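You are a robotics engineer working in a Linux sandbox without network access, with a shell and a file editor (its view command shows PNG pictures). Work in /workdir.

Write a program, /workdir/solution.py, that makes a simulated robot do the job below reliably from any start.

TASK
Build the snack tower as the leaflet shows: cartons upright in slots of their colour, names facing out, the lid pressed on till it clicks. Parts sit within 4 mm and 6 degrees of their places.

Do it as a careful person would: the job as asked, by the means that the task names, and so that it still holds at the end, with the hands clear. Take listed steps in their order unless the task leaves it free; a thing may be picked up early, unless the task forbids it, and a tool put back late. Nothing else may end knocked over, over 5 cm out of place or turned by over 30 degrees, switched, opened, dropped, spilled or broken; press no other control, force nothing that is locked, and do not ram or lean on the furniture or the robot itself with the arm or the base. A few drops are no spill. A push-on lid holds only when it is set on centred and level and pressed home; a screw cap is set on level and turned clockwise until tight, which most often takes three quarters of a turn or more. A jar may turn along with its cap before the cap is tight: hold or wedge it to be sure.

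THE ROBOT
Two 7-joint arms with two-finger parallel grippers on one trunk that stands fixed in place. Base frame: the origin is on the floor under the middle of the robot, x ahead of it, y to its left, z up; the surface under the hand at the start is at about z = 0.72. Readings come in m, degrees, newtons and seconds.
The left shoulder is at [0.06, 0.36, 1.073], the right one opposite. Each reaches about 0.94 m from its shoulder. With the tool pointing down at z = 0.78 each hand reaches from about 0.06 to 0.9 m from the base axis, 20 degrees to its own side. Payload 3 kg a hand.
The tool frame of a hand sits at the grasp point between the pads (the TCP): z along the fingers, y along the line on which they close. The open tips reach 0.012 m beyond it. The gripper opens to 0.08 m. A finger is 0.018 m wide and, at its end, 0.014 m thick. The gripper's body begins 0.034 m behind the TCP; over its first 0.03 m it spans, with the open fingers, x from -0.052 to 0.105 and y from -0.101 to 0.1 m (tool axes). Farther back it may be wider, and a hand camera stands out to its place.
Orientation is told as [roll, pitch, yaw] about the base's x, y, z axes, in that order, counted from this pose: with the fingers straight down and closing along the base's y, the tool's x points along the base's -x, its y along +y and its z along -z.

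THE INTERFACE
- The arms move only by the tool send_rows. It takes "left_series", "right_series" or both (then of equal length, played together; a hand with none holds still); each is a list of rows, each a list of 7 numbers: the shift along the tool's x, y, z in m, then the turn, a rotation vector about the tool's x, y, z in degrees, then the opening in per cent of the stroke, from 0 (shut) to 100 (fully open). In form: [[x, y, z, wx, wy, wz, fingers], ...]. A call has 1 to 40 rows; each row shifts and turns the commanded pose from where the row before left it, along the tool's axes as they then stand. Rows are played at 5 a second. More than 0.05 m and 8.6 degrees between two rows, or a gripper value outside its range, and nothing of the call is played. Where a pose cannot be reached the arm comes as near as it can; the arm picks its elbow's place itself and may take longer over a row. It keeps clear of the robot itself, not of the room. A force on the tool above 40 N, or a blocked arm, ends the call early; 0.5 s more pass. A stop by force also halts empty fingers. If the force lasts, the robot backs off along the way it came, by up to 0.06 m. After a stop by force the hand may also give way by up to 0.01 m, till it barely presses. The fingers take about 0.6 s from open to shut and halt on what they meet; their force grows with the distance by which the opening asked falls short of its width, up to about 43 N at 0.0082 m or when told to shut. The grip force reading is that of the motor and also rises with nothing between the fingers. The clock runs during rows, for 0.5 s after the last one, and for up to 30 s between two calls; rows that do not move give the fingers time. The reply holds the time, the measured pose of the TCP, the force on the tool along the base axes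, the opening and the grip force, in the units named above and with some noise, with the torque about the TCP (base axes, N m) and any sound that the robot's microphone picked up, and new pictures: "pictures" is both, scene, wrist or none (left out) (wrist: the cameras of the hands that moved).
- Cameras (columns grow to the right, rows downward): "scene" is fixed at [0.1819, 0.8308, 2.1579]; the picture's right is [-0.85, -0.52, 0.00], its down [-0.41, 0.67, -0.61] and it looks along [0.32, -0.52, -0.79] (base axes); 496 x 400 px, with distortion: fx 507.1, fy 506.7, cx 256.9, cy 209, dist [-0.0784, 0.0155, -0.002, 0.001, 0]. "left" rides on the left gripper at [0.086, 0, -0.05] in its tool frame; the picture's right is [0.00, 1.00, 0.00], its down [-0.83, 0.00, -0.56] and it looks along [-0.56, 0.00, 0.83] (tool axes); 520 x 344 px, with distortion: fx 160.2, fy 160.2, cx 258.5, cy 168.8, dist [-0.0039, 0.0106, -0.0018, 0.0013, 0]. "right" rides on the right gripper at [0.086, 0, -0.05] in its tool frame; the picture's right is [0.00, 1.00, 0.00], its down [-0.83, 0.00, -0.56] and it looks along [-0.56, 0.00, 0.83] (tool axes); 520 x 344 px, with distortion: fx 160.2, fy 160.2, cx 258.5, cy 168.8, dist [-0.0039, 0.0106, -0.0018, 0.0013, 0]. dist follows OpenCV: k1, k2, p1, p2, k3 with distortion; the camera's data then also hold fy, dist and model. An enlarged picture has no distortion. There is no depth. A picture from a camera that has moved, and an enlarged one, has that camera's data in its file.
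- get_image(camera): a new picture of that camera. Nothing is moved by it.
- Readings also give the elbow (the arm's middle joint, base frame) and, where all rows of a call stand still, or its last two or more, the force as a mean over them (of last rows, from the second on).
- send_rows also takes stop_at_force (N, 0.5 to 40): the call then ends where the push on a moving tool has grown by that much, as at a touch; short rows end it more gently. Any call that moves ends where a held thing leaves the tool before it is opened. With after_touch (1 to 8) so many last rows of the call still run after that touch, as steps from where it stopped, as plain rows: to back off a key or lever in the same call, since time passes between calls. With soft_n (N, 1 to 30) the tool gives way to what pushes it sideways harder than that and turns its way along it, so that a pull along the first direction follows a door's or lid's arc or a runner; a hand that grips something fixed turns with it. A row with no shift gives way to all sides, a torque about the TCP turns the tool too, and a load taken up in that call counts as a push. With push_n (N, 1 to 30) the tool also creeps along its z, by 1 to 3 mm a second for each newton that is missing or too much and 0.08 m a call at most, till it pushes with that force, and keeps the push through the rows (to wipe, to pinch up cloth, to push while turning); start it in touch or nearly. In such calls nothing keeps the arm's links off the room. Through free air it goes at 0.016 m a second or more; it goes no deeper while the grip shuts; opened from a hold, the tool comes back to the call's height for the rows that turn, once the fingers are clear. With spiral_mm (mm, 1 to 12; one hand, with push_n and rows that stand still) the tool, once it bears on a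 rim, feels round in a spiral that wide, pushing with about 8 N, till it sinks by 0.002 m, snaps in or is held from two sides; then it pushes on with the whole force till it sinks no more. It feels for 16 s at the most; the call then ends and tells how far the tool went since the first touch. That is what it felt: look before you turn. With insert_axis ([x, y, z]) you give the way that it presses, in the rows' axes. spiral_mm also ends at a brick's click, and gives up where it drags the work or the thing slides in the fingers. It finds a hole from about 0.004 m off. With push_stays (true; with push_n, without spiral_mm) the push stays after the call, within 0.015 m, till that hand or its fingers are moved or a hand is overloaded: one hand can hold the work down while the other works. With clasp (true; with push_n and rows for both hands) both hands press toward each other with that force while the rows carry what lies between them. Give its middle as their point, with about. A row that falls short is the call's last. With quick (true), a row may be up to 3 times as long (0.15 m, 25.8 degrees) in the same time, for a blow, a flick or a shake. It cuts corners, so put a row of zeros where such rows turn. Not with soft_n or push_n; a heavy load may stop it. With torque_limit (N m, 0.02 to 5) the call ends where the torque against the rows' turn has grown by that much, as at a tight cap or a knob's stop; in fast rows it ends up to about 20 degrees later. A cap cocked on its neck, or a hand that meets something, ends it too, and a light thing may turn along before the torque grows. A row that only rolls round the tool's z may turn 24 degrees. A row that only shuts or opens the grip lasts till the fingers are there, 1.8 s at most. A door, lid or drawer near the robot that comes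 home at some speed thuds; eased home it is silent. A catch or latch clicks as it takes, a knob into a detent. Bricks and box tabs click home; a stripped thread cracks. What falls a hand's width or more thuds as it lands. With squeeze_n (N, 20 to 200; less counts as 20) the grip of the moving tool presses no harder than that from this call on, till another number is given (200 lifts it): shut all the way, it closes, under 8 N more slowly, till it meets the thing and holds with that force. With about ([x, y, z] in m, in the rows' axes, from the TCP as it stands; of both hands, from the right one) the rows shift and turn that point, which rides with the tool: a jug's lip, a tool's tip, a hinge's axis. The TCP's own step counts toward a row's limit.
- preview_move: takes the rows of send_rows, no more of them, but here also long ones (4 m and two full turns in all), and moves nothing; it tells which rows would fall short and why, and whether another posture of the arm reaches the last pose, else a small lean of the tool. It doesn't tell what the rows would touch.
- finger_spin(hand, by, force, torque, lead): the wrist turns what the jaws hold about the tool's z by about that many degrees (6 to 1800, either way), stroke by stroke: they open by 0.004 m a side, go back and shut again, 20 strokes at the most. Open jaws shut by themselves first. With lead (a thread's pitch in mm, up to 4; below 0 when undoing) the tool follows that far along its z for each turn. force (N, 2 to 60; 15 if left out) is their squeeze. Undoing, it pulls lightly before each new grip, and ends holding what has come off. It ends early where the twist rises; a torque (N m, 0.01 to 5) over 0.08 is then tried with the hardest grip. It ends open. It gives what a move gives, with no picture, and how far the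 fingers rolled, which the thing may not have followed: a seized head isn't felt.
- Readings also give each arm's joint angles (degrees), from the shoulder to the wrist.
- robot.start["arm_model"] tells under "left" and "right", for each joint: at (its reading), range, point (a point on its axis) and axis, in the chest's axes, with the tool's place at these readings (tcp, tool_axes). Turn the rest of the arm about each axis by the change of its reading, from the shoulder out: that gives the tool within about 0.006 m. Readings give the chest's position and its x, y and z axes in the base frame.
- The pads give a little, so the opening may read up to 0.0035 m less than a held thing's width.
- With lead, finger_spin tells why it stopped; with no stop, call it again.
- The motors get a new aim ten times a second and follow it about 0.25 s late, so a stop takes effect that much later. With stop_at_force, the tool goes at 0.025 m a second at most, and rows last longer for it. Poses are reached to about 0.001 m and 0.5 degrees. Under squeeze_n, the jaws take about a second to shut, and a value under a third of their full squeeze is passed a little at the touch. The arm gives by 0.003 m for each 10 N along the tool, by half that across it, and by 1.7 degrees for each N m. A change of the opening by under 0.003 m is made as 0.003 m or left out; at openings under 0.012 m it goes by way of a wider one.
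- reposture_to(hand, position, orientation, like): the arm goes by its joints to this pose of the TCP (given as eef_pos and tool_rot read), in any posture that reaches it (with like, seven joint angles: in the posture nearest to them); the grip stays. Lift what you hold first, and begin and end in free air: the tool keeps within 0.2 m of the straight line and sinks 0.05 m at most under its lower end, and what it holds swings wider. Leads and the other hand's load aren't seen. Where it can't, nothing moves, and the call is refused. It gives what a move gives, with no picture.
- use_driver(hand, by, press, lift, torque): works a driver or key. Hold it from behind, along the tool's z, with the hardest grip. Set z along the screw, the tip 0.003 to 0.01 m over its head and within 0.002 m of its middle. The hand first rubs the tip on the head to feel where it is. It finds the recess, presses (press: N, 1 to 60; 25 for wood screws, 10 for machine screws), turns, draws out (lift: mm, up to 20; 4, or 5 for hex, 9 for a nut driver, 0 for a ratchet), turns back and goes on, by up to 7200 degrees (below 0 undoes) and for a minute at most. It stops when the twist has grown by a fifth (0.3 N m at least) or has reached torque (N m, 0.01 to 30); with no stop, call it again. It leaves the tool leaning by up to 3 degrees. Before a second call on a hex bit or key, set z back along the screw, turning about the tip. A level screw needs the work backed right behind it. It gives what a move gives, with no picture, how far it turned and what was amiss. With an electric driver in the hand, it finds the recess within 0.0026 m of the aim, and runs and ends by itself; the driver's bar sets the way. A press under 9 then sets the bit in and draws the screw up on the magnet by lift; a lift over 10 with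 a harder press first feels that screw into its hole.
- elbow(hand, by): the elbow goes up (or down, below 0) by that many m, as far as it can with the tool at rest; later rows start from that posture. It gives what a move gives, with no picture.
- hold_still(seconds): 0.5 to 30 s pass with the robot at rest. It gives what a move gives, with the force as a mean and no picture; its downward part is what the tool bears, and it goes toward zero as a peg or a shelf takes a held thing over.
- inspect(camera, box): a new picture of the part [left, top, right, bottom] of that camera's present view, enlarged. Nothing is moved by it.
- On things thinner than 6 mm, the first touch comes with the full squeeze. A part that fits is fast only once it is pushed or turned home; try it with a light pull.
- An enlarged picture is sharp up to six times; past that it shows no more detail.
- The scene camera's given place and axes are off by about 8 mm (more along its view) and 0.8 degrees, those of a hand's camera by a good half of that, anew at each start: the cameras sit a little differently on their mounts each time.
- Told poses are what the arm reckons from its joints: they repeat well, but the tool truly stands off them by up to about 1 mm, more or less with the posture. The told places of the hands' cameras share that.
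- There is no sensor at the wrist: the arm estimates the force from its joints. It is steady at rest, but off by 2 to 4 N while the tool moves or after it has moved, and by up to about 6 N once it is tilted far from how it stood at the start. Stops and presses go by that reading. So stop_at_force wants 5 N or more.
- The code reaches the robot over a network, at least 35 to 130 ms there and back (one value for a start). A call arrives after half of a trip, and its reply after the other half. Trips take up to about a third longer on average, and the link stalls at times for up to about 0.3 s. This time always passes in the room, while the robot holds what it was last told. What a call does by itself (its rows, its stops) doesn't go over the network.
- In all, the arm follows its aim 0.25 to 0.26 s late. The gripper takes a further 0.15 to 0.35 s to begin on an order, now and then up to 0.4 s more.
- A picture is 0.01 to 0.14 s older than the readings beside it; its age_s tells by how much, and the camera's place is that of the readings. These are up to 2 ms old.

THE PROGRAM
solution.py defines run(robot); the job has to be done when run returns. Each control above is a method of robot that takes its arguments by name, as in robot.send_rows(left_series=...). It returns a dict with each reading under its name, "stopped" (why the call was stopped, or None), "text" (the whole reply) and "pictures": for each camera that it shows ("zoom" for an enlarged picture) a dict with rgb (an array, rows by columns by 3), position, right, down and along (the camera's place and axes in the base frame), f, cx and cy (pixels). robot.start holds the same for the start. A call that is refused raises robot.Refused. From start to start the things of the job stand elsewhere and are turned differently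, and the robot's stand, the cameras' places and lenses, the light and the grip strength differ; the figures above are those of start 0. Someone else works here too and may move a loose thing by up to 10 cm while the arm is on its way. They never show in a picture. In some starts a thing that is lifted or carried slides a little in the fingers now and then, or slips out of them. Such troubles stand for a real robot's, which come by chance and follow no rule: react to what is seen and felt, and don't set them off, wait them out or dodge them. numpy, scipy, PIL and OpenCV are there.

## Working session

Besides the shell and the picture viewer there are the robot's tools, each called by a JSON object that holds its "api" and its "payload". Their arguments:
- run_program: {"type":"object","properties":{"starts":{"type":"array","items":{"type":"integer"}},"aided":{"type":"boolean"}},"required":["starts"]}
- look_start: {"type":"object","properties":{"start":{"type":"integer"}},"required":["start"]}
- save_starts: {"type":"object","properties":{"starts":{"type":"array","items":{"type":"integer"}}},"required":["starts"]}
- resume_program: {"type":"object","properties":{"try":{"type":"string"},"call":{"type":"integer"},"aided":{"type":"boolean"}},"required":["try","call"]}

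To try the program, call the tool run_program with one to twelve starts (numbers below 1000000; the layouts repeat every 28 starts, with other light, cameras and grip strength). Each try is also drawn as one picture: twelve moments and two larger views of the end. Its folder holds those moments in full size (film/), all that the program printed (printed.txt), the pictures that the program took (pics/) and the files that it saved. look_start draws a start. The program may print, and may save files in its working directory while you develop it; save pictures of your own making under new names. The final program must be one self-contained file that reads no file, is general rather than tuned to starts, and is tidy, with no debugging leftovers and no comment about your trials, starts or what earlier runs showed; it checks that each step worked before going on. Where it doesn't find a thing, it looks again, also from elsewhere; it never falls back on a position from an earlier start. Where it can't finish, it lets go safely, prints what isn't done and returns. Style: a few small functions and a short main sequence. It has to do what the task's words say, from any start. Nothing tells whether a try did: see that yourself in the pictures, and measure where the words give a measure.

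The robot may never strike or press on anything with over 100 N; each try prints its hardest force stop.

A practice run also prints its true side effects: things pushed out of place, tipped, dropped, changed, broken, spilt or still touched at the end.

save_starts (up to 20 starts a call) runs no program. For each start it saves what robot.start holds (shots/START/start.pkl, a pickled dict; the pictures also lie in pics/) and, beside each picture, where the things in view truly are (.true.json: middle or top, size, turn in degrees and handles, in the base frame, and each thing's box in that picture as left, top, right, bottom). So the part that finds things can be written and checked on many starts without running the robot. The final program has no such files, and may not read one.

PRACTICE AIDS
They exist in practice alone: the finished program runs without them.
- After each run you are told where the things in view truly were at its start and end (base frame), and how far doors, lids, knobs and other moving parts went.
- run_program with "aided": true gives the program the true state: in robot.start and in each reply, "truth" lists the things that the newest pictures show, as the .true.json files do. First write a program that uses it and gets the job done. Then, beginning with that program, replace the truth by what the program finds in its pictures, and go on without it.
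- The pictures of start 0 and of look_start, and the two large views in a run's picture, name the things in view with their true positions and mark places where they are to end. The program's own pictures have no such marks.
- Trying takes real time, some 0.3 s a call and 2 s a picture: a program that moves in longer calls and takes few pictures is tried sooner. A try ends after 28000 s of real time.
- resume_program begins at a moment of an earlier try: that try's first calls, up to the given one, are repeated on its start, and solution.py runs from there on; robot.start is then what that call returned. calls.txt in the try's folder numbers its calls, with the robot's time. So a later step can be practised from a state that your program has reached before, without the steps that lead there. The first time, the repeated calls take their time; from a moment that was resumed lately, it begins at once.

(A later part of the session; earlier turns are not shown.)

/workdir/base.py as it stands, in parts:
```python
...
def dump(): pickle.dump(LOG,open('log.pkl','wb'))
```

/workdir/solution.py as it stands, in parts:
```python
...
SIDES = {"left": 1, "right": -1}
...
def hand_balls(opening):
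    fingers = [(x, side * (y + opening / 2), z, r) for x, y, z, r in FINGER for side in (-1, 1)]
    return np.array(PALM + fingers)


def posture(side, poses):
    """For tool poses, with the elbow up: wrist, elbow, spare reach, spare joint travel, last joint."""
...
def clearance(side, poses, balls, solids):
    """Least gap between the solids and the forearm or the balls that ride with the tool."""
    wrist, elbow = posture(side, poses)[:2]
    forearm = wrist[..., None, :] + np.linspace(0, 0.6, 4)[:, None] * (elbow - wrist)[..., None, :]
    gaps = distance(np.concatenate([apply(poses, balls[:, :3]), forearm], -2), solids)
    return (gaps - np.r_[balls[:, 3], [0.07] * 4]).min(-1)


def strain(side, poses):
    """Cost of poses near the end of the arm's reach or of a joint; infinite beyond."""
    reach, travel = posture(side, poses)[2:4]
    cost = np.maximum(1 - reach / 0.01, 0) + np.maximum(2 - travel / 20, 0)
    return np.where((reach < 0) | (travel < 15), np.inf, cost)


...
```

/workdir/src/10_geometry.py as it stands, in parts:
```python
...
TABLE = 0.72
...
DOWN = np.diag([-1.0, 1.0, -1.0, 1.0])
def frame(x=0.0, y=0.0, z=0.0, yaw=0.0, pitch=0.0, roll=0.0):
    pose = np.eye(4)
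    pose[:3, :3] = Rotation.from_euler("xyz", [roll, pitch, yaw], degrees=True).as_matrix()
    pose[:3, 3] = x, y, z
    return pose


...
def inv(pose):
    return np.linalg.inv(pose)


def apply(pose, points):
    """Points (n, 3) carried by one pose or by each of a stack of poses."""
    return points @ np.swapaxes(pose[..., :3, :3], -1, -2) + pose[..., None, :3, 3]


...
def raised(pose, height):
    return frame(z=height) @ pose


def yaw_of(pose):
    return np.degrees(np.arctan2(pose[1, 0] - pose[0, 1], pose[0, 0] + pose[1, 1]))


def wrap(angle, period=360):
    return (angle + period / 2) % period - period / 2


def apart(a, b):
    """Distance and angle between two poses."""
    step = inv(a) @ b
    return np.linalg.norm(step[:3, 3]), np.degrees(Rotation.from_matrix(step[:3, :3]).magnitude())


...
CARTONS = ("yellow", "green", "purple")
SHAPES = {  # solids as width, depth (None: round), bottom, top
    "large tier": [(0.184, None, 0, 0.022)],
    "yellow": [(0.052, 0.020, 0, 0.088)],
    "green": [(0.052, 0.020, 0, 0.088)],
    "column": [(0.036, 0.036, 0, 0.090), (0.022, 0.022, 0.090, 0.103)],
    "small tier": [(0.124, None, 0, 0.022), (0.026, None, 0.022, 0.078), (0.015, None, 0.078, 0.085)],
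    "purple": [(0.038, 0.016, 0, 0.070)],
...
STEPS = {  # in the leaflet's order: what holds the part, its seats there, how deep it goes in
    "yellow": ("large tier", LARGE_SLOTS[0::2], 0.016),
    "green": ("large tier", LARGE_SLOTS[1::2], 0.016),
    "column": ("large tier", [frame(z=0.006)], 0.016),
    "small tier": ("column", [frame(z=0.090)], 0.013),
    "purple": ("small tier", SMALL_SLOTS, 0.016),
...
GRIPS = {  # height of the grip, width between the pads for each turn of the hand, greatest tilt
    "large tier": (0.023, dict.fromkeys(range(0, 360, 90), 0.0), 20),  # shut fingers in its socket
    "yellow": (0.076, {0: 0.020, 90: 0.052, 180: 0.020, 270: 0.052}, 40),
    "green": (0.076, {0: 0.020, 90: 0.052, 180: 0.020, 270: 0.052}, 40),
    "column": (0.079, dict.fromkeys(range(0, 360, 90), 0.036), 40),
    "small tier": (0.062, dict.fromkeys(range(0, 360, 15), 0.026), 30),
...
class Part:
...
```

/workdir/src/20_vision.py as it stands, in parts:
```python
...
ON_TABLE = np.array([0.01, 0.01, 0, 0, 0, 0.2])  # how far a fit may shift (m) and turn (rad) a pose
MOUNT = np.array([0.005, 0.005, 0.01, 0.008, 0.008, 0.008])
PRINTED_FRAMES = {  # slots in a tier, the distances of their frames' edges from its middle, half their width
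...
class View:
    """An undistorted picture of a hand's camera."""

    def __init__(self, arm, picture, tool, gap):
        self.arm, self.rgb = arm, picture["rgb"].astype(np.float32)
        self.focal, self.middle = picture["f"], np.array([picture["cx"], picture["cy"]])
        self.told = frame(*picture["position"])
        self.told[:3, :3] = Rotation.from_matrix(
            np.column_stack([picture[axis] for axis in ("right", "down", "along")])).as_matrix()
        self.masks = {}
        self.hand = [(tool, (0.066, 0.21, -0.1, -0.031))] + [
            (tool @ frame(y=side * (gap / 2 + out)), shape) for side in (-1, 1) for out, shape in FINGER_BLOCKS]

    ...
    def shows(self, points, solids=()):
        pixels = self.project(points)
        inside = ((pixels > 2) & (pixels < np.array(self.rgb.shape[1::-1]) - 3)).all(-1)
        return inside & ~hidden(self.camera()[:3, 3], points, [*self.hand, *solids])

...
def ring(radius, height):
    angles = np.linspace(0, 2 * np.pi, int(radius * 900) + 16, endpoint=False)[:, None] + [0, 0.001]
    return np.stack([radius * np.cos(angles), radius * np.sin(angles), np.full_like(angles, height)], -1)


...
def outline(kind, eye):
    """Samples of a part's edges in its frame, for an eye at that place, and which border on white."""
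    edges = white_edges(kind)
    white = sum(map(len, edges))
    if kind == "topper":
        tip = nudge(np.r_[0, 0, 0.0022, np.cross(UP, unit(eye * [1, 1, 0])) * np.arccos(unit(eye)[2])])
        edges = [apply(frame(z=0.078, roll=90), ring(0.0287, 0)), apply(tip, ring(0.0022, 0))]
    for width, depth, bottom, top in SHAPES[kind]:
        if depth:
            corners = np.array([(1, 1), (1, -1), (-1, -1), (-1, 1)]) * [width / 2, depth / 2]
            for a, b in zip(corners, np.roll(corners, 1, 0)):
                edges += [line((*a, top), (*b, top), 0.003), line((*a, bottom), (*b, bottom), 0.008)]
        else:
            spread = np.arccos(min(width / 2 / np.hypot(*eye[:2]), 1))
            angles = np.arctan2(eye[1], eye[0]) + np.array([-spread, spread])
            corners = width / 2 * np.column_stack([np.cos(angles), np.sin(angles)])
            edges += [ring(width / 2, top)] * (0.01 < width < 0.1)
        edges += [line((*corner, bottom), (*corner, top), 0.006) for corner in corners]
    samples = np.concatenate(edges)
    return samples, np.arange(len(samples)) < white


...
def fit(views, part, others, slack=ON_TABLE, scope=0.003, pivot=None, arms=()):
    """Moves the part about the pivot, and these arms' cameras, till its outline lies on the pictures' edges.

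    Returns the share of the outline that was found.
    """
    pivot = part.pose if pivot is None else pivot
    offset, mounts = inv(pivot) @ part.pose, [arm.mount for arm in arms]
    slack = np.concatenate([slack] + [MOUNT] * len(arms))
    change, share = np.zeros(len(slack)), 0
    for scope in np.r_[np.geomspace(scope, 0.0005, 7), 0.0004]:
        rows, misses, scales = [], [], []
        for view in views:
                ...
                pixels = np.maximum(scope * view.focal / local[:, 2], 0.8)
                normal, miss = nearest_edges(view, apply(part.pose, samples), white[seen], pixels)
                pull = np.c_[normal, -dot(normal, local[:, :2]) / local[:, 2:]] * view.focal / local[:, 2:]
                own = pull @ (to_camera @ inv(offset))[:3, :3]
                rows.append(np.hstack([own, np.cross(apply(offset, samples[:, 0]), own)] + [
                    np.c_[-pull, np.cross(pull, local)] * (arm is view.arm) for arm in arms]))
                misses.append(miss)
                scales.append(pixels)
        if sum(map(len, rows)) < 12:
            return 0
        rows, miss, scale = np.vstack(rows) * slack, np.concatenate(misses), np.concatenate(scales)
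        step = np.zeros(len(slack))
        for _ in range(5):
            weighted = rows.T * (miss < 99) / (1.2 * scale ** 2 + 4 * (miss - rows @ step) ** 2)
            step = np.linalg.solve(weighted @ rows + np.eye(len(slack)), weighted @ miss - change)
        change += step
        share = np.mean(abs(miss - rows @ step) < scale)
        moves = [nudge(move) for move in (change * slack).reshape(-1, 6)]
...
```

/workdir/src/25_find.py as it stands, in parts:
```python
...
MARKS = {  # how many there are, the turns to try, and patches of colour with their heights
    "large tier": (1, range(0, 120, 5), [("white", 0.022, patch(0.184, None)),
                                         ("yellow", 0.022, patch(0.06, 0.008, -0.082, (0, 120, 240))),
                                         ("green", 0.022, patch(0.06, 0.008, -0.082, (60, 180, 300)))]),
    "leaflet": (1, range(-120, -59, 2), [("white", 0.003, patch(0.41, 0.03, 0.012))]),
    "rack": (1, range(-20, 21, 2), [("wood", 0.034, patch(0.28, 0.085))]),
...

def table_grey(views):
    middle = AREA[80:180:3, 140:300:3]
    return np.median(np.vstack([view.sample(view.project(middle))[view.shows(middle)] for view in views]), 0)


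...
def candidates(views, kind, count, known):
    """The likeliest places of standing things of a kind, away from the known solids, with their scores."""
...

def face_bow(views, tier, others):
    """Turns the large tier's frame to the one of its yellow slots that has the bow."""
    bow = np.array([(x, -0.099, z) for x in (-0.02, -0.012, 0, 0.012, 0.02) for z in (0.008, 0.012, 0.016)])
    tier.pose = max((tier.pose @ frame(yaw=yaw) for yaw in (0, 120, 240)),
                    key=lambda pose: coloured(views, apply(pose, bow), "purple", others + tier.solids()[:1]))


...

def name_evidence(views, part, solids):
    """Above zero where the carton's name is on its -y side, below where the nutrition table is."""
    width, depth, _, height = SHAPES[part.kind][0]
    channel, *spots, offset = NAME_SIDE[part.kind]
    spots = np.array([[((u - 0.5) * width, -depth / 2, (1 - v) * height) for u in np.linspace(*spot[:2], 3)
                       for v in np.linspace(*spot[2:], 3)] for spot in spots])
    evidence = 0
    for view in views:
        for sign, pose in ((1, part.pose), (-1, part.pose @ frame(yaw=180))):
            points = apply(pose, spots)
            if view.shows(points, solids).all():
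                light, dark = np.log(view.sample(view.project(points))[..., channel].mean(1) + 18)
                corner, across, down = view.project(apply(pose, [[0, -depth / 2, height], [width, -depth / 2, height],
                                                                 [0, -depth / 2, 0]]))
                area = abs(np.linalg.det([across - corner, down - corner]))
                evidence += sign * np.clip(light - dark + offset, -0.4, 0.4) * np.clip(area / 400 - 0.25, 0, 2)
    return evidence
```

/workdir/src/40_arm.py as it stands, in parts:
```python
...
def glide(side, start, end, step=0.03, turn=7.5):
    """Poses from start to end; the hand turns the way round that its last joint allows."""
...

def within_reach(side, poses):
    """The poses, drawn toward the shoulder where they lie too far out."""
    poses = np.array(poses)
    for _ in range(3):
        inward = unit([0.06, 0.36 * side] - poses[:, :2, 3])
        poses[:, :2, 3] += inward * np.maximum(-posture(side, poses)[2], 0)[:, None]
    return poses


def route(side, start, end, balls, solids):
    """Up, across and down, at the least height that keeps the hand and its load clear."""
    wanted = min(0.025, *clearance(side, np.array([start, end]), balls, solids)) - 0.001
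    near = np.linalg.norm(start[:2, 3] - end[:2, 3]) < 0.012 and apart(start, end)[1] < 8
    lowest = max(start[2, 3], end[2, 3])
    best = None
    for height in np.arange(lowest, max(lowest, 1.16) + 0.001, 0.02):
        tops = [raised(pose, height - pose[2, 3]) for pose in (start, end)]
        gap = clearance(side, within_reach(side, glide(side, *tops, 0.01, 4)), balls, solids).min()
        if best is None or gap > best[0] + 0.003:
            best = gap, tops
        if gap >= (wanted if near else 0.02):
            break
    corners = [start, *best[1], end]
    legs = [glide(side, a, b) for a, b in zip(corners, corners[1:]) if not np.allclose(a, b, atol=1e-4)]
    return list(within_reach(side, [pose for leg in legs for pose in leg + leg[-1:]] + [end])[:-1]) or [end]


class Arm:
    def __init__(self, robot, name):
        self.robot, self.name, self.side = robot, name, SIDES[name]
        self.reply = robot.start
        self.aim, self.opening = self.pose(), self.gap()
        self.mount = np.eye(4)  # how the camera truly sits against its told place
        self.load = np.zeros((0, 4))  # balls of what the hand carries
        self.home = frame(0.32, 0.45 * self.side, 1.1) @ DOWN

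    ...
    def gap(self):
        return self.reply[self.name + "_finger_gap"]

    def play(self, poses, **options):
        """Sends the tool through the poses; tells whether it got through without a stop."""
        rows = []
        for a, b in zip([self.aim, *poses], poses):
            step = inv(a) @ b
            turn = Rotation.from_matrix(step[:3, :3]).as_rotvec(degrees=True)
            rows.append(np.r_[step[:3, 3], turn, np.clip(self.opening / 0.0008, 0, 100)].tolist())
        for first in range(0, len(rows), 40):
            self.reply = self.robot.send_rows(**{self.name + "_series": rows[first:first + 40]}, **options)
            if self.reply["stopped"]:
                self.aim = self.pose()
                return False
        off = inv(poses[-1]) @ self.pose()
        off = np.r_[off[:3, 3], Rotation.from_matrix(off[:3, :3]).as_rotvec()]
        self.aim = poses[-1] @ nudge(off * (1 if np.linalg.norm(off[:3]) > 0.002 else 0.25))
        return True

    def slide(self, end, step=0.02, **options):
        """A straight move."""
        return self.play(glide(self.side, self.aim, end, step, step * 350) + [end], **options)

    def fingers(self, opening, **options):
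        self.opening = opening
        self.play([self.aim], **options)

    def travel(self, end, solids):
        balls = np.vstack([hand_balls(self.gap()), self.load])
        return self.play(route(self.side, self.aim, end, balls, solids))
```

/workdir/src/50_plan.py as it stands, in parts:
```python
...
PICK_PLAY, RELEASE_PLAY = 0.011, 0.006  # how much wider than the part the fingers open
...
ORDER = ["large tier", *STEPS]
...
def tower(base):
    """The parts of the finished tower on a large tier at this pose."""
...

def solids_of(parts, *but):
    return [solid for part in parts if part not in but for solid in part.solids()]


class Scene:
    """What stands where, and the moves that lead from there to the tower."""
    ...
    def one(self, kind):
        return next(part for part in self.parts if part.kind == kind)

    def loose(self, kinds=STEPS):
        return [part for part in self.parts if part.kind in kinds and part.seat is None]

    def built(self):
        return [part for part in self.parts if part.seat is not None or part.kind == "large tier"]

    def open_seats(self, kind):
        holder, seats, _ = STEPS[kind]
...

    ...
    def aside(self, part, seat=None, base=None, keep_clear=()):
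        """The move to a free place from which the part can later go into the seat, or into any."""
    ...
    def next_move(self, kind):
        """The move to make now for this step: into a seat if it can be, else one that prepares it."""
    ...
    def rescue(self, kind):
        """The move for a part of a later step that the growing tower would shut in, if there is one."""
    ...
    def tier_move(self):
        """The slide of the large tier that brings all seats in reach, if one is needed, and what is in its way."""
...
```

```bash
cd /workdir && python3 - <<'E'
s=open('src/20_vision.py').read()
s=s.replace("Returns the share of the outline that was found.","Returns the share of the outline that was found; NaN where too little of it is in view.")
s=s.replace("""        if sum(map(len, rows)) < 12:
            return 0""","""        if sum(map(len, rows)) < 15:
            return np.nan""")
s=s.replace("def __init__(self, arm, picture, tool, gap):\n","def __init__(self, arm, picture, tool, gap):\n")
open('src/20_vision.py','w').write(s)

s=open('src/25_find.py').read()
s=s.replace('''def face_bow(''','''def find(views, kind, count, known):
    """Up to so many standing things of a kind that both colours and edges bear out."""
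    found = []
    for part, score in candidates(views, kind, count + 2, known):
        part.pose = raised(part.pose, 0.006 * (kind == "topper"))
        if len(found) < count and score > LEAST_SCORE.get(kind, 0.3) and (
                kind == "leaflet" or fit(views, part, known + solids_of(found), scope=0.004) > 0.48):
            found.append(part)
    return found


def face_bow(''')
s=s.replace('''

def table_grey''','''LEAST_SCORE = {"large tier": 0.05, "small tier": 0.12, "lid": 0.2, "column": 0.25}


def table_grey''',1).replace("}\nLEAST","}\nLEAST")
open('src/25_find.py','w').write(s)

s=open('src/50_plan.py').read()
blk='''def solids_of(parts, *but):
    return [solid for part in parts if part not in but for solid in part.solids()]


'''
s=s.replace(blk,'');open('src/50_plan.py','w').write(s)
s=open('src/10_geometry.py').read()
s=s.rstrip('\n')+'\n\n\n'+blk;open('src/10_geometry.py','w').write(s)

s=open('src/40_arm.py').read()
a=s.index('def route');b=s.index('class Arm')
s=s[:a]+'''def route(side, start, end, balls, solids):
    """Up, across and down, at the least height that keeps the hand and its load clear."""
    lowest, best = max(start[2, 3], end[2, 3]), (-np.inf, None)
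    for height in np.arange(lowest, max(lowest, 1.16) + 0.001, 0.02):
        tops = [raised(pose, height - pose[2, 3]) for pose in (start, end)]
        way = within_reach(side, [tops[0], *glide(side, *tops, 0.008, 3)])
        gaps, steps = clearance(side, way, balls, solids), 0.002 * np.arange(len(way))
        ends = np.maximum(gaps[[0, -1]], 0.004) - 0.003
        spare = (gaps - np.minimum(np.minimum(ends[0] + steps, ends[1] + steps[::-1]), 0.02)).min()
        if spare > best[0] + 0.002 or spare >= 0:
            best = spare, tops
        if spare >= 0:
            break
    corners = [start, *best[1], end]
    legs = [glide(side, a, b) for a, b in zip(corners, corners[1:]) if not np.allclose(a, b, atol=1e-4)]
    return [*within_reach(side, [start] + [pose for leg in legs for pose in leg + leg[-1:]])[1:-1], end]


'''+s[b:]
s=s.replace('''        self.load = np.zeros((0, 4))  # balls of what the hand carries
''','''        self.grey = None  # how it shows the table
        self.load, self.hold = None, None  # the part in the fingers, and the tool's pose in that part's frame
''')
s=s.replace('''        balls = np.vstack([hand_balls(self.gap()), self.load])
        return self.play(route(self.side, self.aim, end, balls, solids))
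''','''        return self.play(route(self.side, self.aim, end, self.balls(), solids))

    def balls(self):
        """Balls that fill the hand and what it carries, in the tool's frame."""
        balls = hand_balls(max(self.gap(), self.opening))
        if self.load:
            rim = apply(inv(self.hold), outline(self.load.kind, np.ones(3))[0][::3, 0])
            balls = np.vstack([balls, np.c_[rim, np.full(len(rim), 0.004)]])
        return balls

    def look(self):
        picture = self.robot.inspect(camera=self.name, box=[0, 0, 520, 344])["pictures"]["zoom"]
        if self.load:
            self.load.pose = self.pose() @ inv(self.hold)
        return View(self, picture, self.pose(), self.gap())
''')
open('src/40_arm.py','w').write(s)
s=open('src/20_vision.py').read()
s=s.replace("edges += [ring(width / 2, top)] * (0.01 < width < 0.1)","edges += [ring(width / 2, top)] * (0.01 < width < 0.1)")
open('src/20_vision.py','w').write(s)
E
cat > src/60_job.py <<'E'
# ---------------------------------------------------------------- the job

HOVER = 0.045
OVERVIEW = [(0.52, 0.28, 0), (0.6, 0.06, 0), (0.75, 0.08, -150), (0.8, 0.3, -180)]  # x, y, yaw of the left hand
ANYTHING = [(frame(), (4, 4, 0, 0.99))]  # the space in which things on the table may be
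IN_HAND = np.array([0.005, 0.0007, 0.005, 0.01, 0.12, 0.04])
IN_SEAT = np.array([0.003, 0.003, 0.003, 0.04, 0.04, 0.08])


class Surprise(Exception):
    """Things are not as they were last seen."""


class Stuck(Exception):
    """The job can't go on."""


class Job:
    def __init__(self, robot):
        self.arms = {side: Arm(robot, name) for name, side in SIDES.items()}
        self.scene = None

    def call_up(self, side):
        """The arm of that side, with the other one out of its way."""
        other = self.arms[-side]
        if apart(other.aim, other.home)[0] > 0.02:
            other.travel(other.home, self.scene.solids() if self.scene else ANYTHING)
        return self.arms[side]

    # ------------------------------------------------------------ looking

    def overview(self, shift=0.0):
        views = []
        for side in sorted(self.arms, key=lambda side: -apart(self.arms[side].aim, self.arms[side].home)[0]):
            arm = self.call_up(side)
            arm.opening = 0.08
            for x, y, yaw in OVERVIEW:
                arm.travel(frame(x - abs(shift) / 2, side * (y + shift), 1.04, side * yaw) @ DOWN, ANYTHING)
                views.append(arm.look())
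            arm.grey = table_grey(views[-len(OVERVIEW):]) if arm.grey is None else arm.grey
        return views

    def calibrate(self, views):
        """Finds the large tier, and by it how the cameras truly sit."""
        arms = list(self.arms.values())
        for tier, _ in candidates(views, "large tier", 5, []):
            if fit(views, tier, [], scope=0.008, arms=arms) > 0.45:
                return tier
            for arm in arms:
                arm.mount = np.eye(4)
        return None

    def first_survey(self):
        views, parts = [], []
        for shift in (0, 0.08, -0.08):
            views += self.overview(shift)
            if parts or (parts := [tier] if (tier := self.calibrate(views)) else []):
                if not complete(views, parts):
                    break
        else:
            raise Stuck("not found: " + ", ".join(complete(views, parts) if parts else ["large tier"]))
        self.scene = Scene(parts)
        tier = self.scene.one("large tier")
        parts.append(Part("stand", raised(self.scene.one("topper").pose, -0.006)))
        for side in (views[-1].arm.side, -views[-1].arm.side):
            arm = self.call_up(side)
            for yaw in (-140, -60, 20):
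                pose = frame(*tier.pose[:2, 3], 0.94, side * yaw) @ DOWN @ frame(x=-0.03)
                pose = within_reach(side, [pose], 0.01)[0]
                if clearance(side, pose[None], arm.balls(), self.scene.solids())[0] > 0.02:
                    arm.travel(pose, self.scene.solids())
                    views.append(arm.look())
        if fit(views, tier, solids_of(parts, tier), arms=list(self.arms.values())) < 0.6:
            self.survey()
        else:
            face_bow(views, tier, solids_of(parts, tier))
            self.update(views)

    def update(self, views):
        """Measures every part anew, and searches for those that have left their places; names the missing."""
        scene, parts = self.scene, self.scene.parts
        parts[:] = [part for part in parts if part.kind not in ORDER or self.confirm(views, part)]
        missing = complete(views, parts)
        for part in scene.loose(CARTONS):
            read_name(views, part, solids_of(parts))
        return missing

    def survey(self):
        views = []
        for shift in (0, 0.08, -0.08):
            views += self.overview(shift)
            if not (missing := self.update(views)):
                return
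        raise Stuck("not found: " + ", ".join(missing))

    def confirm(self, views, part):
        """Whether the part is still about where it was; if so, its pose is refined."""
        trial = Part(part.kind, part.pose)
        share = fit(views, trial, solids_of(self.scene.parts, part), LEANING if part.kind == "topper" else ON_TABLE)
        if share > 0.5:
            change = trial.pose @ inv(part.pose)
            for moved in self.scene.built() if part in self.scene.built() else [part]:
                moved.pose = change @ moved.pose
        return not share <= 0.5

    def check_around(self, view, *but):
        """Raises Surprise if a part near the hand is not where it was."""
        for part in self.scene.loose(ORDER):
            if part not in but and apart(part.pose, view.told)[0] < 0.33:
                if fit([view], Part(part.kind, part.pose), solids_of(self.scene.parts, part), ON_TABLE / 5, 0.002) < 0.25:
                    raise Surprise(f"a {part.kind} is not where it was")

    def vantage(self, arm, poses, points):
        """Of the poses that the arm can take, the first from which it sees most of the points."""
        poses = np.array(poses)
        solids = self.scene.solids(arm.load)
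        free = np.isfinite(strain(arm.side, poses)) & (clearance(arm.side, poses, arm.balls(), solids) > 0.012)
        seen = []
        for pose in poses:
            load = Part(arm.load.kind, pose @ inv(arm.hold)).solids() if arm.load else []
            seen.append(arm.view_from(pose).shows(points, solids + load).mean())
        return poses[np.argmax(free * (1 + np.minimum(seen, 0.8 * np.max(seen * free))))]

    def study(self, part):
        """Reads a carton's faces from close by."""
        width, depth, _, height = SHAPES[part.kind][0]
        face = np.array(list(product((-0.3 * width, 0.3 * width), [-depth / 2], (0.25 * height, 0.6 * height))))
        for turn in (0, 180) * 2:
            side = 1 if part.pose[1, 3] > -0.05 else -1
            arm, pose = self.call_up(side), part.pose @ frame(yaw=turn)
            poses = [pose @ frame(x, -out, z, 90 + yaw) @ DOWN for z in (0.14, 0.18, 0.24) for out in (0.03, 0.08)
                     for x in (0, -0.05, 0.05) for yaw in (0, 50, -50)]
            arm.travel(self.vantage(arm, poses, apply(pose, face)), self.scene.solids())
            view = arm.look()
            if not self.confirm([view], part):
                raise Surprise(f"a {part.kind} is not where it was")
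            if read_name([view], part, self.scene.solids()):
                return
        raise Stuck(f"the name on a {part.kind} carton can't be read")

    # ------------------------------------------------------------ handling

    def reach_for(self, move):
        """Comes over the part, measures it once more and goes down around it."""
        arm, part = self.call_up(move.grip.side), move.part
        arm.opening = move.grip.width + PICK_PLAY * (part.kind != "large tier")
        arm.travel(raised(part.pose @ move.grip.hold, HOVER), self.scene.solids())
        view = arm.look()
        if not self.confirm([view], part):
            raise Surprise(f"the {part.kind} is not where it was")
        self.check_around(view, part)
        goal = part.pose @ move.grip.hold
        arm.slide(raised(goal, HOVER))
        if not arm.slide(goal, 0.005, stop_at_force=9):
            arm.slide(raised(arm.aim, HOVER))
            raise Surprise(f"the hand met something on its way to the {part.kind}")
        return arm

    def slide_tier(self, move):
        """Spreads the fingers in the large tier's socket and draws it over the table."""
        arm, tier = self.reach_for(move), move.part
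        arm.fingers(0.012, squeeze_n=200)
        arm.slide(move.end @ move.grip.hold, 0.005, stop_at_force=25)
        arm.fingers(0)
        tier.pose = upright(arm.pose() @ inv(move.grip.hold), TABLE)
        arm.slide(raised(arm.aim, 0.09))
        if not fit([arm.look()], tier, solids_of(self.scene.parts, tier), scope=0.007) > 0.6:
            raise Surprise("the large tier did not follow")

    def take(self, move):
        arm, part = self.reach_for(move), move.part
        arm.fingers(0, squeeze_n=20 if part.kind in CARTONS else 200)
        arm.load, arm.hold = part, move.grip.hold
        if not arm.holds():
            raise Surprise(f"the fingers missed the {part.kind}")
        return arm

    def measure_load(self, arm):
        """Looks how the part sits in the fingers."""
        part, view = arm.load, arm.look()
        if not arm.holds():
            raise Surprise(f"the {part.kind} slipped out")
        nominal, others = part.pose, solids_of(self.scene.parts, part)
        share = fit([view], part, others, IN_HAND, pivot=arm.pose())
        if share > 0.5:
            arm.hold = inv(part.pose) @ arm.pose()
        else:
            part.pose = nominal
        return view

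    def put_down(self, arm, move):
        """Stands the part on the table."""
        arm.travel(raised(move.end @ arm.hold, 0.025), self.scene.solids(arm.load))
        self.check_around(self.measure_load(arm), move.part)
        end = upright(move.end @ move.grip.hold @ inv(arm.hold), TABLE)
        arm.slide(raised(end @ arm.hold, 0.02))
        arm.slide(raised(end @ arm.hold, -0.0005), 0.004, stop_at_force=7)
        self.let_go(arm, move.grip.width + PICK_PLAY)
        move.part.pose = upright(move.part.pose, TABLE)
        if not self.confirm([arm.look()], move.part):
            raise Surprise(f"the {move.part.kind} does not stand where it was set down")

    def put_in(self, arm, move):
        """Sets the part into its seat in the tower."""
        part, scene = move.part, self.scene
        holder_kind, _, depth = STEPS[part.kind]
        holder = scene.one(holder_kind)
        seat = inv(holder.pose) @ move.end
        high = raised(move.end @ arm.hold, SHAPES[part.kind][0][3] + 0.008 if part.kind in CARTONS else depth + 0.025)
        poses = [frame(yaw=turn) @ frame(x=out) @ frame(yaw=-turn) @ raised(high, rise) for out in (0, 0.09, 0.13)
                 for rise in (0, 0.03) for turn in range(0, 360, 30) if out or not turn]
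        points = apply(holder.pose, outline(holder_kind, np.ones(3))[0][:, 0])
        first = self.vantage(arm, poses, points) if part.kind in ("small tier", "lid") else high
        arm.travel(first, scene.solids(part))
        for look in range(2):
            view = self.measure_load(arm)
            if (look == 0 or part.kind not in ("small tier", "lid")) and not self.confirm([view], holder):
                raise Surprise(f"the {holder_kind} is not where it was")
            goal = holder.pose @ seat @ arm.hold
            arm.travel(raised(goal, max(arm.aim[2, 3] - goal[2, 3], depth + 0.008)), scene.solids(part))
            arm.slide(raised(goal, depth + 0.008), 0.005, stop_at_force=9)
        arm.slide(raised(goal, 0.001 * (part.kind == "lid")), 0.003, stop_at_force=7)
        if arm.pose()[2, 3] - goal[2, 3] > 0.004:
            raise Surprise(f"the {part.kind} did not go in")
        if part.kind == "lid":
            self.press(arm, goal)
        self.let_go(arm, move.grip.width + RELEASE_PLAY)
        part.pose, part.seat = holder.pose @ seat, move.seat
        trial = Part(part.kind, part.pose)
        share = fit([arm.look()], trial, solids_of(scene.parts, part), IN_SEAT)
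        off, angle = apart(trial.pose, part.pose)
        if not share > 0.5 or off > 0.004 or angle > 6:
            raise Surprise(f"the {part.kind} does not sit right")

    def press(self, arm, goal):
        """Presses the lid harder and harder till it clicks."""
        rest = arm.force()
        for depth in np.arange(0, 0.016, 0.001):
            arm.play([raised(goal, -depth)] * 2)
            if arm.heard or arm.force() - rest > 31:
                break
        arm.slide(goal)
        if not arm.heard:
            raise Stuck("the lid did not click")

    def let_go(self, arm, opening):
        arm.load.pose = arm.pose() @ inv(arm.hold)
        arm.load = None
        arm.fingers(opening)
        arm.slide(raised(arm.aim, HOVER), 0.01)

    def carry_out(self, move):
        if move.cost == np.inf:
            raise Stuck("no way to grip the next part")
        arm = self.take(move)
        (self.put_down if move.seat is None else self.put_in)(arm, move)

    # ------------------------------------------------------------ the steps

    def place_tier(self):
        move, in_way = self.scene.tier_move()
        for part in in_way:
            self.carry_out(self.scene.aside(part, None, move.end, move.part.solids()))
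        if move.part:
            self.slide_tier(move)

    def fill(self, kind):
        while self.scene.open_seats(kind):
            for part in self.scene.loose([kind]):
                if not part.read:
                    self.study(part)
            self.carry_out(self.scene.rescue(kind) or self.scene.next_move(kind))

    def recover(self):
        for arm in self.arms.values():
            if arm.load and arm.holds():
                raise Stuck("still holding " + arm.load.kind)
            arm.load = None
        self.survey()

    def withdraw(self):
        for arm in self.arms.values():
            arm.travel(arm.home, self.scene.solids() if self.scene else ANYTHING)


def run(robot):
    job = Job(robot)
    try:
        job.first_survey()
        for _ in range(6):
            try:
                if len(job.scene.built()) == 1:
                    job.place_tier()
                for kind in STEPS:
                    job.fill(kind)
                print("The tower is built.")
                break
            except Surprise as surprise:
                print(surprise)
                job.recover()
    except Stuck as reason:
        print("Not done:", reason)
    job.withdraw()
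E
python3 - <<'E'
s=open('/workdir/src/25_find.py').read()
s=s.replace('''def face_bow(''','''def complete(views, parts):
    """Adds the things that the list lacks as far as the views show them; names the kinds still missing."""
    missing = []
    for kind, (count, _, _) in MARKS.items():
        if lacking := count - sum(part.kind == kind for part in parts):
            found = find(views, kind, lacking, solids_of(parts))
            parts += found
            missing += [kind] * (lacking - len(found))
    return missing


def face_bow(''')
s=s.replace('''def name_evidence(views, part, solids):
    """Above zero where the carton's name is on its -y side, below where the nutrition table is."""''','''def read_name(views, part, solids):
    """Turns a carton's frame to the side with its name, if the views tell; returns whether that is known."""''')
s=s.replace('''    return evidence
''','''    if abs(evidence) > (0.6 if part.read else 0.3):
        part.pose, part.read = part.pose @ frame(yaw=180 * (evidence < 0)), True
    return part.read
''')
open('/workdir/src/25_find.py','w').write(s)
s=open('/workdir/src/20_vision.py').read()
s=s.replace("MOUNT = np","LEANING = np.array([0.005, 0.005, 0, 0.015, 0.015, 0.2])\nMOUNT = np")
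open('/workdir/src/20_vision.py','w').write(s)
s=open('/workdir/src/10_geometry.py').read()
s=s.replace('''def wrap(''','''def upright(pose, height):
    return frame(*pose[:2, 3], height, yaw_of(pose))


def wrap(''')
open('/workdir/src/10_geometry.py','w').write(s)
s=open('/workdir/src/40_arm.py').read()
s=s.replace("def within_reach(side, poses):","def within_reach(side, poses, spare=0.0):").replace("np.maximum(-posture(side, poses)[2], 0)","np.maximum(spare - posture(side, poses)[2], 0)")
s=s.replace('''    def play(self''','''    def force(self):
        return self.reply[self.name + "_ft_force"][2]

    def holds(self):
        least = min(GRIPS[self.load.kind][1].values())
        return self.gap() > (least - 0.007 if least > 0.01 else 0.0006)

    def play(self''')
s=s.replace('''            if self.reply["stopped"]:''','''            self.heard += self.reply.get("heard") or ""
            if self.reply["stopped"]:''').replace('''        self.reply = robot.start
''','''        self.reply, self.heard = robot.start, ""
''')
s=s.rstrip('\n')+'''

    def view_from(self, pose):
        """The view, as far as its geometry goes, that the camera would have with the tool at this pose."""
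        picture = dict(self.robot.start["pictures"][self.name])
        first = self.first_pose
        for key in ("right", "down", "along"):
            picture[key] = (pose @ inv(first))[:3, :3] @ picture[key]
        picture["position"] = apply(pose @ inv(first), np.array([picture["position"]]))[0]
        return View(self, picture, pose, self.gap())


'''
s=s.replace("        self.aim, self.opening = self.pose(), self.gap()\n","        self.aim, self.opening = self.pose(), self.gap()\n        self.first_pose = self.aim\n")
open('/workdir/src/40_arm.py','w').write(s)
E
cat > dev/trace.py <<'E'


# ======== development logger
import pickle, time, traceback
_F=open('log.txt','w');_V=[];_T={};_R=[None]
_KIND={'large':'large tier','yellow':'yellow','green':'green','gold':'column','small':'small tier','purple':'purple','round':'lid','pink':'topper'}
def _log(*a): print('%6.1f'%_R[0].clock,*a,file=_F,flush=True)
def _p(P):
    t=np.degrees(np.arccos(np.clip(abs(P[2,2]),0,1)))
    return '(%.4f %.4f %.4f y%.1f t%.1f)'%(*P[:3,3],yaw_of(P),t)
def _d(a,b):
    s=inv(a)@b;return '[%.1f %.1f %.1f | %.1f %.1f %.1f]'%(*(s[:3,3]*1000),*Rotation.from_matrix(s[:3,:3]).as_rotvec(degrees=True))
class _Robot:
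    def __init__(s,r): s.r=r;s.start=r.start;s.clock=0;s.truth=None;s.n=0
    def __getattr__(s,k):
        def call(**kw):
            r=getattr(s.r,k)(**kw);s.clock=r.get('clock',s.clock);s.n+=1
            if r.get('truth'): s.truth=r['truth']
            if k=='send_rows':
                n='left' if 'left_series' in kw else 'right'
                if r['stopped'] or r.get('heard') or abs(np.array(r[n+'_ft_force'])).max()>6: _log('    !call',s.n,n,'stopped:',r['stopped'],'heard:',r.get('heard'),'F',r[n+'_ft_force'],r[n+'_eef_pos'],'gap',r[n+'_finger_gap'])
            return r
        return call
_look=Arm.look
def _look2(self,*a,**k):
    v=_look(self,*a,**k);v.n=len(_V)
    _V.append(dict(arm=self.name,rgb=v.rgb.astype(np.uint8),told=v.told,focal=v.focal,middle=v.middle,tool=self.pose(),gap=self.gap(),mount=self.mount,truth=_R[0].truth,call=_R[0].n,
        parts=[(p.kind,p.pose,p.seat) for p in _T['job'].scene.parts] if _T['job'].scene else []))
    _log('  view',v.n,'call',_R[0].n,self.name,_p(self.pose()@DOWN),'gap',self.gap(),'aimerr',_d(self.aim,self.pose()));return v
Arm.look=_look2
_fit=fit
def fit(views,part,others,*a,**k):
    before=part.pose;r=_fit(views,part,others,*a,**k);who=traceback.extract_stack(limit=2)[0].name
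    if who=='check_around' and not r<.4 or len(views)>3 and r>.6 and who in('find','confirm'): return r
    tr=''
    if _R[0].truth and part.kind in ORDER:
        c=apply(part.pose,np.array([[0,-.009*(part.kind=='large tier'),(SHAPES[part.kind][-1][3] if part.kind!='topper' else .109)/2]]))[0]
        T=[t for t in _R[0].truth if _KIND.get(t['name'].split()[0])==part.kind]
        if T: t=min(T,key=lambda t:np.linalg.norm(t['centre']-c));tr='ERR %s yaw %.0f tilt %s'%(((c-t['centre'])*1000).round(1),wrap(yaw_of(part.pose)-t['yaw']),t.get('tilt'))
    _log('    fit',who,part.kind,'%.2f'%r,_d(before,part.pose),tr);return r
def _wrap(name):
    f=getattr(Job,name)
    def g(self,*a,**k):
        _T['job']=self;m=[x for x in a if isinstance(x,Move) and x.part]
        _log(name,*(['%s cost %.1f side %d tilt %.0f w%.0f'%(m[0].part.kind,m[0].cost,m[0].grip.side,np.degrees(np.arccos(-m[0].grip.hold[2,2])),m[0].grip.width*1000),_p(m[0].part.pose),'->',m[0].seat,_p(m[0].end)] if m and name in('take','slide_tier') else []),'call',_R[0].n)
        try: return f(self,*a,**k)
        except (Surprise,Stuck) as e:
            if not getattr(e,'told',0): e.told=1;_log('RAISED',type(e).__name__,e)
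            raise
    setattr(Job,name,g)
for _n in 'first_survey survey take slide_tier put_in put_down study press recover withdraw'.split(): _wrap(_n)
_run=run
def run(robot):
    _R[0]=_Robot(robot);t=time.time()
    try: _run(_R[0])
    except Exception: _log(traceback.format_exc());print(traceback.format_exc()[-600:])
    print('real %.0fs cpu %.0fs views %d'%(time.time()-t,time.process_time(),len(_V)))
    for v in _V: v['rgb']=cv2.imencode('.jpg',v['rgb'],[1,97,cv2.IMWRITE_JPEG_SAMPLING_FACTOR,cv2.IMWRITE_JPEG_SAMPLING_FACTOR_444])[1]
    pickle.dump(dict(views=_V,grey={a.name:a.grey for a in _T['job'].arms.values()},mount={a.name:a.mount for a in _T['job'].arms.values()}),open('log.pkl','wb'))
E
cat > mk.sh <<'E'
#!/bin/bash
cd /workdir; cat src/[1-6]*.py > solution.py; [ "$1" = final ] || cat dev/trace.py >> solution.py; python3 -m py_compile solution.py && wc -l solution.py
E
chmod +x mk.sh; ./mk.sh; grep -n "heard" -r runs/006_start4/printed.txt runs/00[3-8]*/printed.txt | head -5
```

```text
1233 solution.py
runs/008_start4/printed.txt:5:{'stopped': "stopped in row 9 (right hand): the force on the tool changed by as much as was asked; the commanded pose now lies on the row's line, as far along as the tool got", 'clock': 122.5, 'right_eef_pos': [0.7182, -0.0365, 0.9226], 'right_tool_rot': [0.1, -0.4, 0.0], 'right_ft_force': [1.1, 0.0, 1.1], 'right_ft_torque': [0.13, -0.15, -0.04], 'right_finger_gap': 0.0241, 'right_grasp_force': 27.4, "right joints allow a turn about the tool's z of": [110.0, -250.0], 'heard': 'snap', 'stopped in row 9 (right hand)': "the force on the tool changed by as much as was asked; the commanded pose now lies on the row's line, as far along as the tool got"}
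```

{"api": "run_program", "payload": {"starts": [12], "aided": true}}

```text
start 12: the program ran to its end; ended at 110 s after 46 calls; force stops 0; side effects: st wafer2 is still touched; picture: runs/011_start12/film.png
truly, at the start (base frame, m): large round tier middle [0.732, 0.009, 0.731], turned -84.0 degrees; yellow wafer carton middle [0.514, 0.011, 0.764], turned 71.0 degrees; green cracker carton middle [0.56, 0.01, 0.764], turned 91.0 degrees; yellow wafer carton middle [0.494, -0.166, 0.764], turned 175.0 degrees; green cracker carton middle [0.78, 0.216, 0.764], turned 78.0 degrees; yellow wafer carton middle [0.549, 0.121, 0.764], turned 159.0 degrees; green cracker carton middle [0.663, 0.181, 0.764], turned 172.0 degrees; gold square column middle [0.763, 0.15, 0.771], turned -9.0 degrees; small round tier middle [0.782, -0.328, 0.762], turned 102.0 degrees; purple sweet carton middle [0.524, -0.079, 0.755], turned 52.0 degrees; purple sweet carton middle [0.584, 0.213, 0.755], turned -81.0 degrees; purple sweet carton middle [0.785, -0.212, 0.755], turned 39.0 degrees; purple sweet carton middle [0.522, -0.234, 0.755], turned -160.0 degrees; pink thank-you topper middle [0.626, -0.296, 0.78], turned -90.0 degrees; round lid with gold knob middle [0.62, -0.168, 0.738], turned -83.0 degrees; banknote on a skewer middle [0.602, -0.45, 0.849], turned -90.0 degrees
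truly, at the end (base frame, m): large round tier middle [0.732, 0.009, 0.731], turned -84.0 degrees; yellow wafer carton middle [0.514, 0.011, 0.764], turned 71.0 degrees; green cracker carton middle [0.56, 0.01, 0.764], turned 91.0 degrees; yellow wafer carton middle [0.321, 0.451, 1.066], turned 0.0 degrees; green cracker carton middle [0.78, 0.216, 0.764], turned 78.0 degrees; yellow wafer carton middle [0.549, 0.121, 0.764], turned 159.0 degrees; green cracker carton middle [0.663, 0.181, 0.764], turned 172.0 degrees; gold square column middle [0.763, 0.15, 0.771], turned -9.0 degrees; small round tier middle [0.782, -0.328, 0.762], turned 102.0 degrees; purple sweet carton middle [0.524, -0.079, 0.755], turned 52.0 degrees; purple sweet carton middle [0.584, 0.213, 0.755], turned -81.0 degrees; purple sweet carton middle [0.785, -0.212, 0.755], turned 39.0 degrees; purple sweet carton middle [0.522, -0.234, 0.755], turned -160.0 degrees; pink thank-you topper middle [0.626, -0.296, 0.78], turned -90.0 degrees; round lid with gold knob middle [0.62, -0.168, 0.738], turned -83.0 degrees; banknote on a skewer middle [0.542, -0.495, 0.849], turned -90.0 degrees
the yellow did not go in
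Not done: still holding yellow
real 86s cpu 13s views 17
```

```bash
cd /workdir && tail -32 runs/011_start12/log.txt | cut -c1-260
```

```text
   6.1   view 0 call 3 left (0.5199 0.2801 1.0398 y-0.1 t0.1) gap 0.08 aimerr [0.1 0.1 0.2 | -0.1 0.1 0.1]
   8.5   view 1 call 5 left (0.5996 0.0597 1.0400 y-0.2 t0.3) gap 0.08 aimerr [0.3 -0.2 -0.0 | -0.2 0.1 0.2]
  13.3   view 2 call 7 left (0.7496 0.0804 1.0399 y-150.1 t0.2) gap 0.08 aimerr [-0.1 -0.4 0.1 | 0.1 -0.1 0.1]
  15.8   view 3 call 9 left (0.8006 0.3001 1.0400 y-179.9 t0.2) gap 0.08 aimerr [0.5 -0.1 0.0 | -0.1 0.2 -0.1]
  25.4   view 4 call 12 right (0.5205 -0.2797 1.0403 y0.0 t0.1) gap 0.08 aimerr [-0.4 0.2 -0.2 | 0.0 0.1 0.0]
  27.8   view 5 call 14 right (0.6004 -0.0598 1.0397 y0.0 t0.1) gap 0.08 aimerr [-0.3 0.2 0.2 | 0.1 0.1 -0.0]
  32.6   view 6 call 16 right (0.7503 -0.0797 1.0398 y150.3 t0.2) gap 0.08 aimerr [0.1 -0.3 0.1 | -0.1 0.0 -0.2]
  35.2   view 7 call 18 right (0.7997 -0.3002 1.0396 y179.9 t0.1) gap 0.08 aimerr [-0.2 0.2 0.3 | 0.1 0.1 0.1]
  35.2     fit calibrate large tier 0.83 [-1.3 -1.3 0.0 | 0.0 0.0 0.4] ERR [13.8 -6.1  0. ] yaw 119 tilt 0
  35.2     fit find topper 0.54 [3.2 2.3 0.0 | 0.0 0.0 -0.0] ERR [-1.6  1.9  0.5] yaw -174 tilt 1
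  46.3   view 8 call 20 right (0.7176 0.0295 0.9403 y140.0 t0.3) gap 0.08 aimerr [-0.0 0.0 -0.2 | 0.1 0.1 -0.0]
  49.3   view 9 call 22 right (0.7444 0.0298 0.9397 y60.1 t0.1) gap 0.08 aimerr [-0.3 -0.2 0.2 | -0.0 -0.1 -0.1]
  52.3   view 10 call 24 right (0.7618 -0.0039 0.9399 y-20.1 t0.2) gap 0.08 aimerr [-0.1 -0.2 0.1 | -0.1 -0.1 0.1]
  65.1   view 11 call 27 left (0.7182 -0.0083 0.9399 y-139.9 t0.1) gap 0.08 aimerr [0.7 -0.2 0.1 | -0.1 -0.1 -0.1]
  68.1   view 12 call 29 left (0.7528 -0.0133 0.9398 y-59.9 t0.3) gap 0.08 aimerr [0.4 0.5 0.2 | -0.2 0.0 -0.1]
  71.1   view 13 call 31 left (0.7691 0.0215 0.9404 y20.1 t0.2) gap 0.08 aimerr [-0.5 0.7 -0.3 | 0.2 0.1 -0.1]
  71.1     fit first_survey large tier 0.86 [-0.7 0.1 0.0 | 0.0 0.0 -0.0] ERR [13.2 -6.4  0. ] yaw 119 tilt 0
  71.1 take yellow cost 0.0 side 1 tilt 0 w20 (0.4930 -0.1650 0.7200 y176.8 t0.0) -> 0 (0.6753 0.0038 0.7260 y-84.6 t0.0) call 31
  83.4   view 14 call 33 left (0.4930 -0.1648 0.8416 y176.7 t0.1) gap 0.0316 aimerr [-0.0 -0.2 -0.5 | -0.0 0.1 0.1]
  83.4     fit confirm yellow 0.90 [-0.8 0.1 0.0 | 0.0 0.0 -1.8] ERR [-0.2  0.8  0. ] yaw 0 tilt 0
  88.9 put_in call 36
  93.5   view 15 call 38 left (0.6759 0.0038 0.8973 y-84.8 t0.1) gap 0.018 aimerr [-0.0 0.4 0.5 | -0.1 -0.1 0.2]
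  93.5     fit measure_load yellow 0.98 [12.8 -0.3 -5.5 | 0.0 -2.9 1.9] ERR [  0.5 -10.9  -3.2] yaw 2 tilt 0
  93.5     fit confirm large tier 0.93 [0.7 0.2 0.0 | 0.0 0.0 -0.1] ERR [-0.7 -0.6  0. ] yaw -1 tilt 0
  98.1   view 16 call 41 left (0.6757 0.0119 0.8311 y-86.5 t2.8) gap 0.018 aimerr [-0.1 0.2 0.7 | -0.0 -0.1 -0.1]
  98.1     fit measure_load yellow 0.91 [1.3 -1.0 -0.7 | -0.3 -0.4 -0.8] ERR [ -0.9 -12.   -4.6] yaw 2 tilt 3
  98.1     fit confirm large tier 0.89 [0.6 -0.6 0.0 | 0.0 0.0 -0.1] ERR [-1.2 -1.2  0. ] yaw -1 tilt 0
 102.3     !call 44 left stopped: stopped in row 6 (left hand): the force on the tool changed by as much as was asked; the commanded pose now lies on the row's line, as far along as the tool got heard: None F [0.9, 0.8, 1.5] [0.6752, 0.0123, 0.8189] gap 0.018
 102.3 RAISED Surprise the yellow did not go in
 102.3 recover call 44
 102.3 RAISED Stuck still holding yellow
 102.3 withdraw call 44
```

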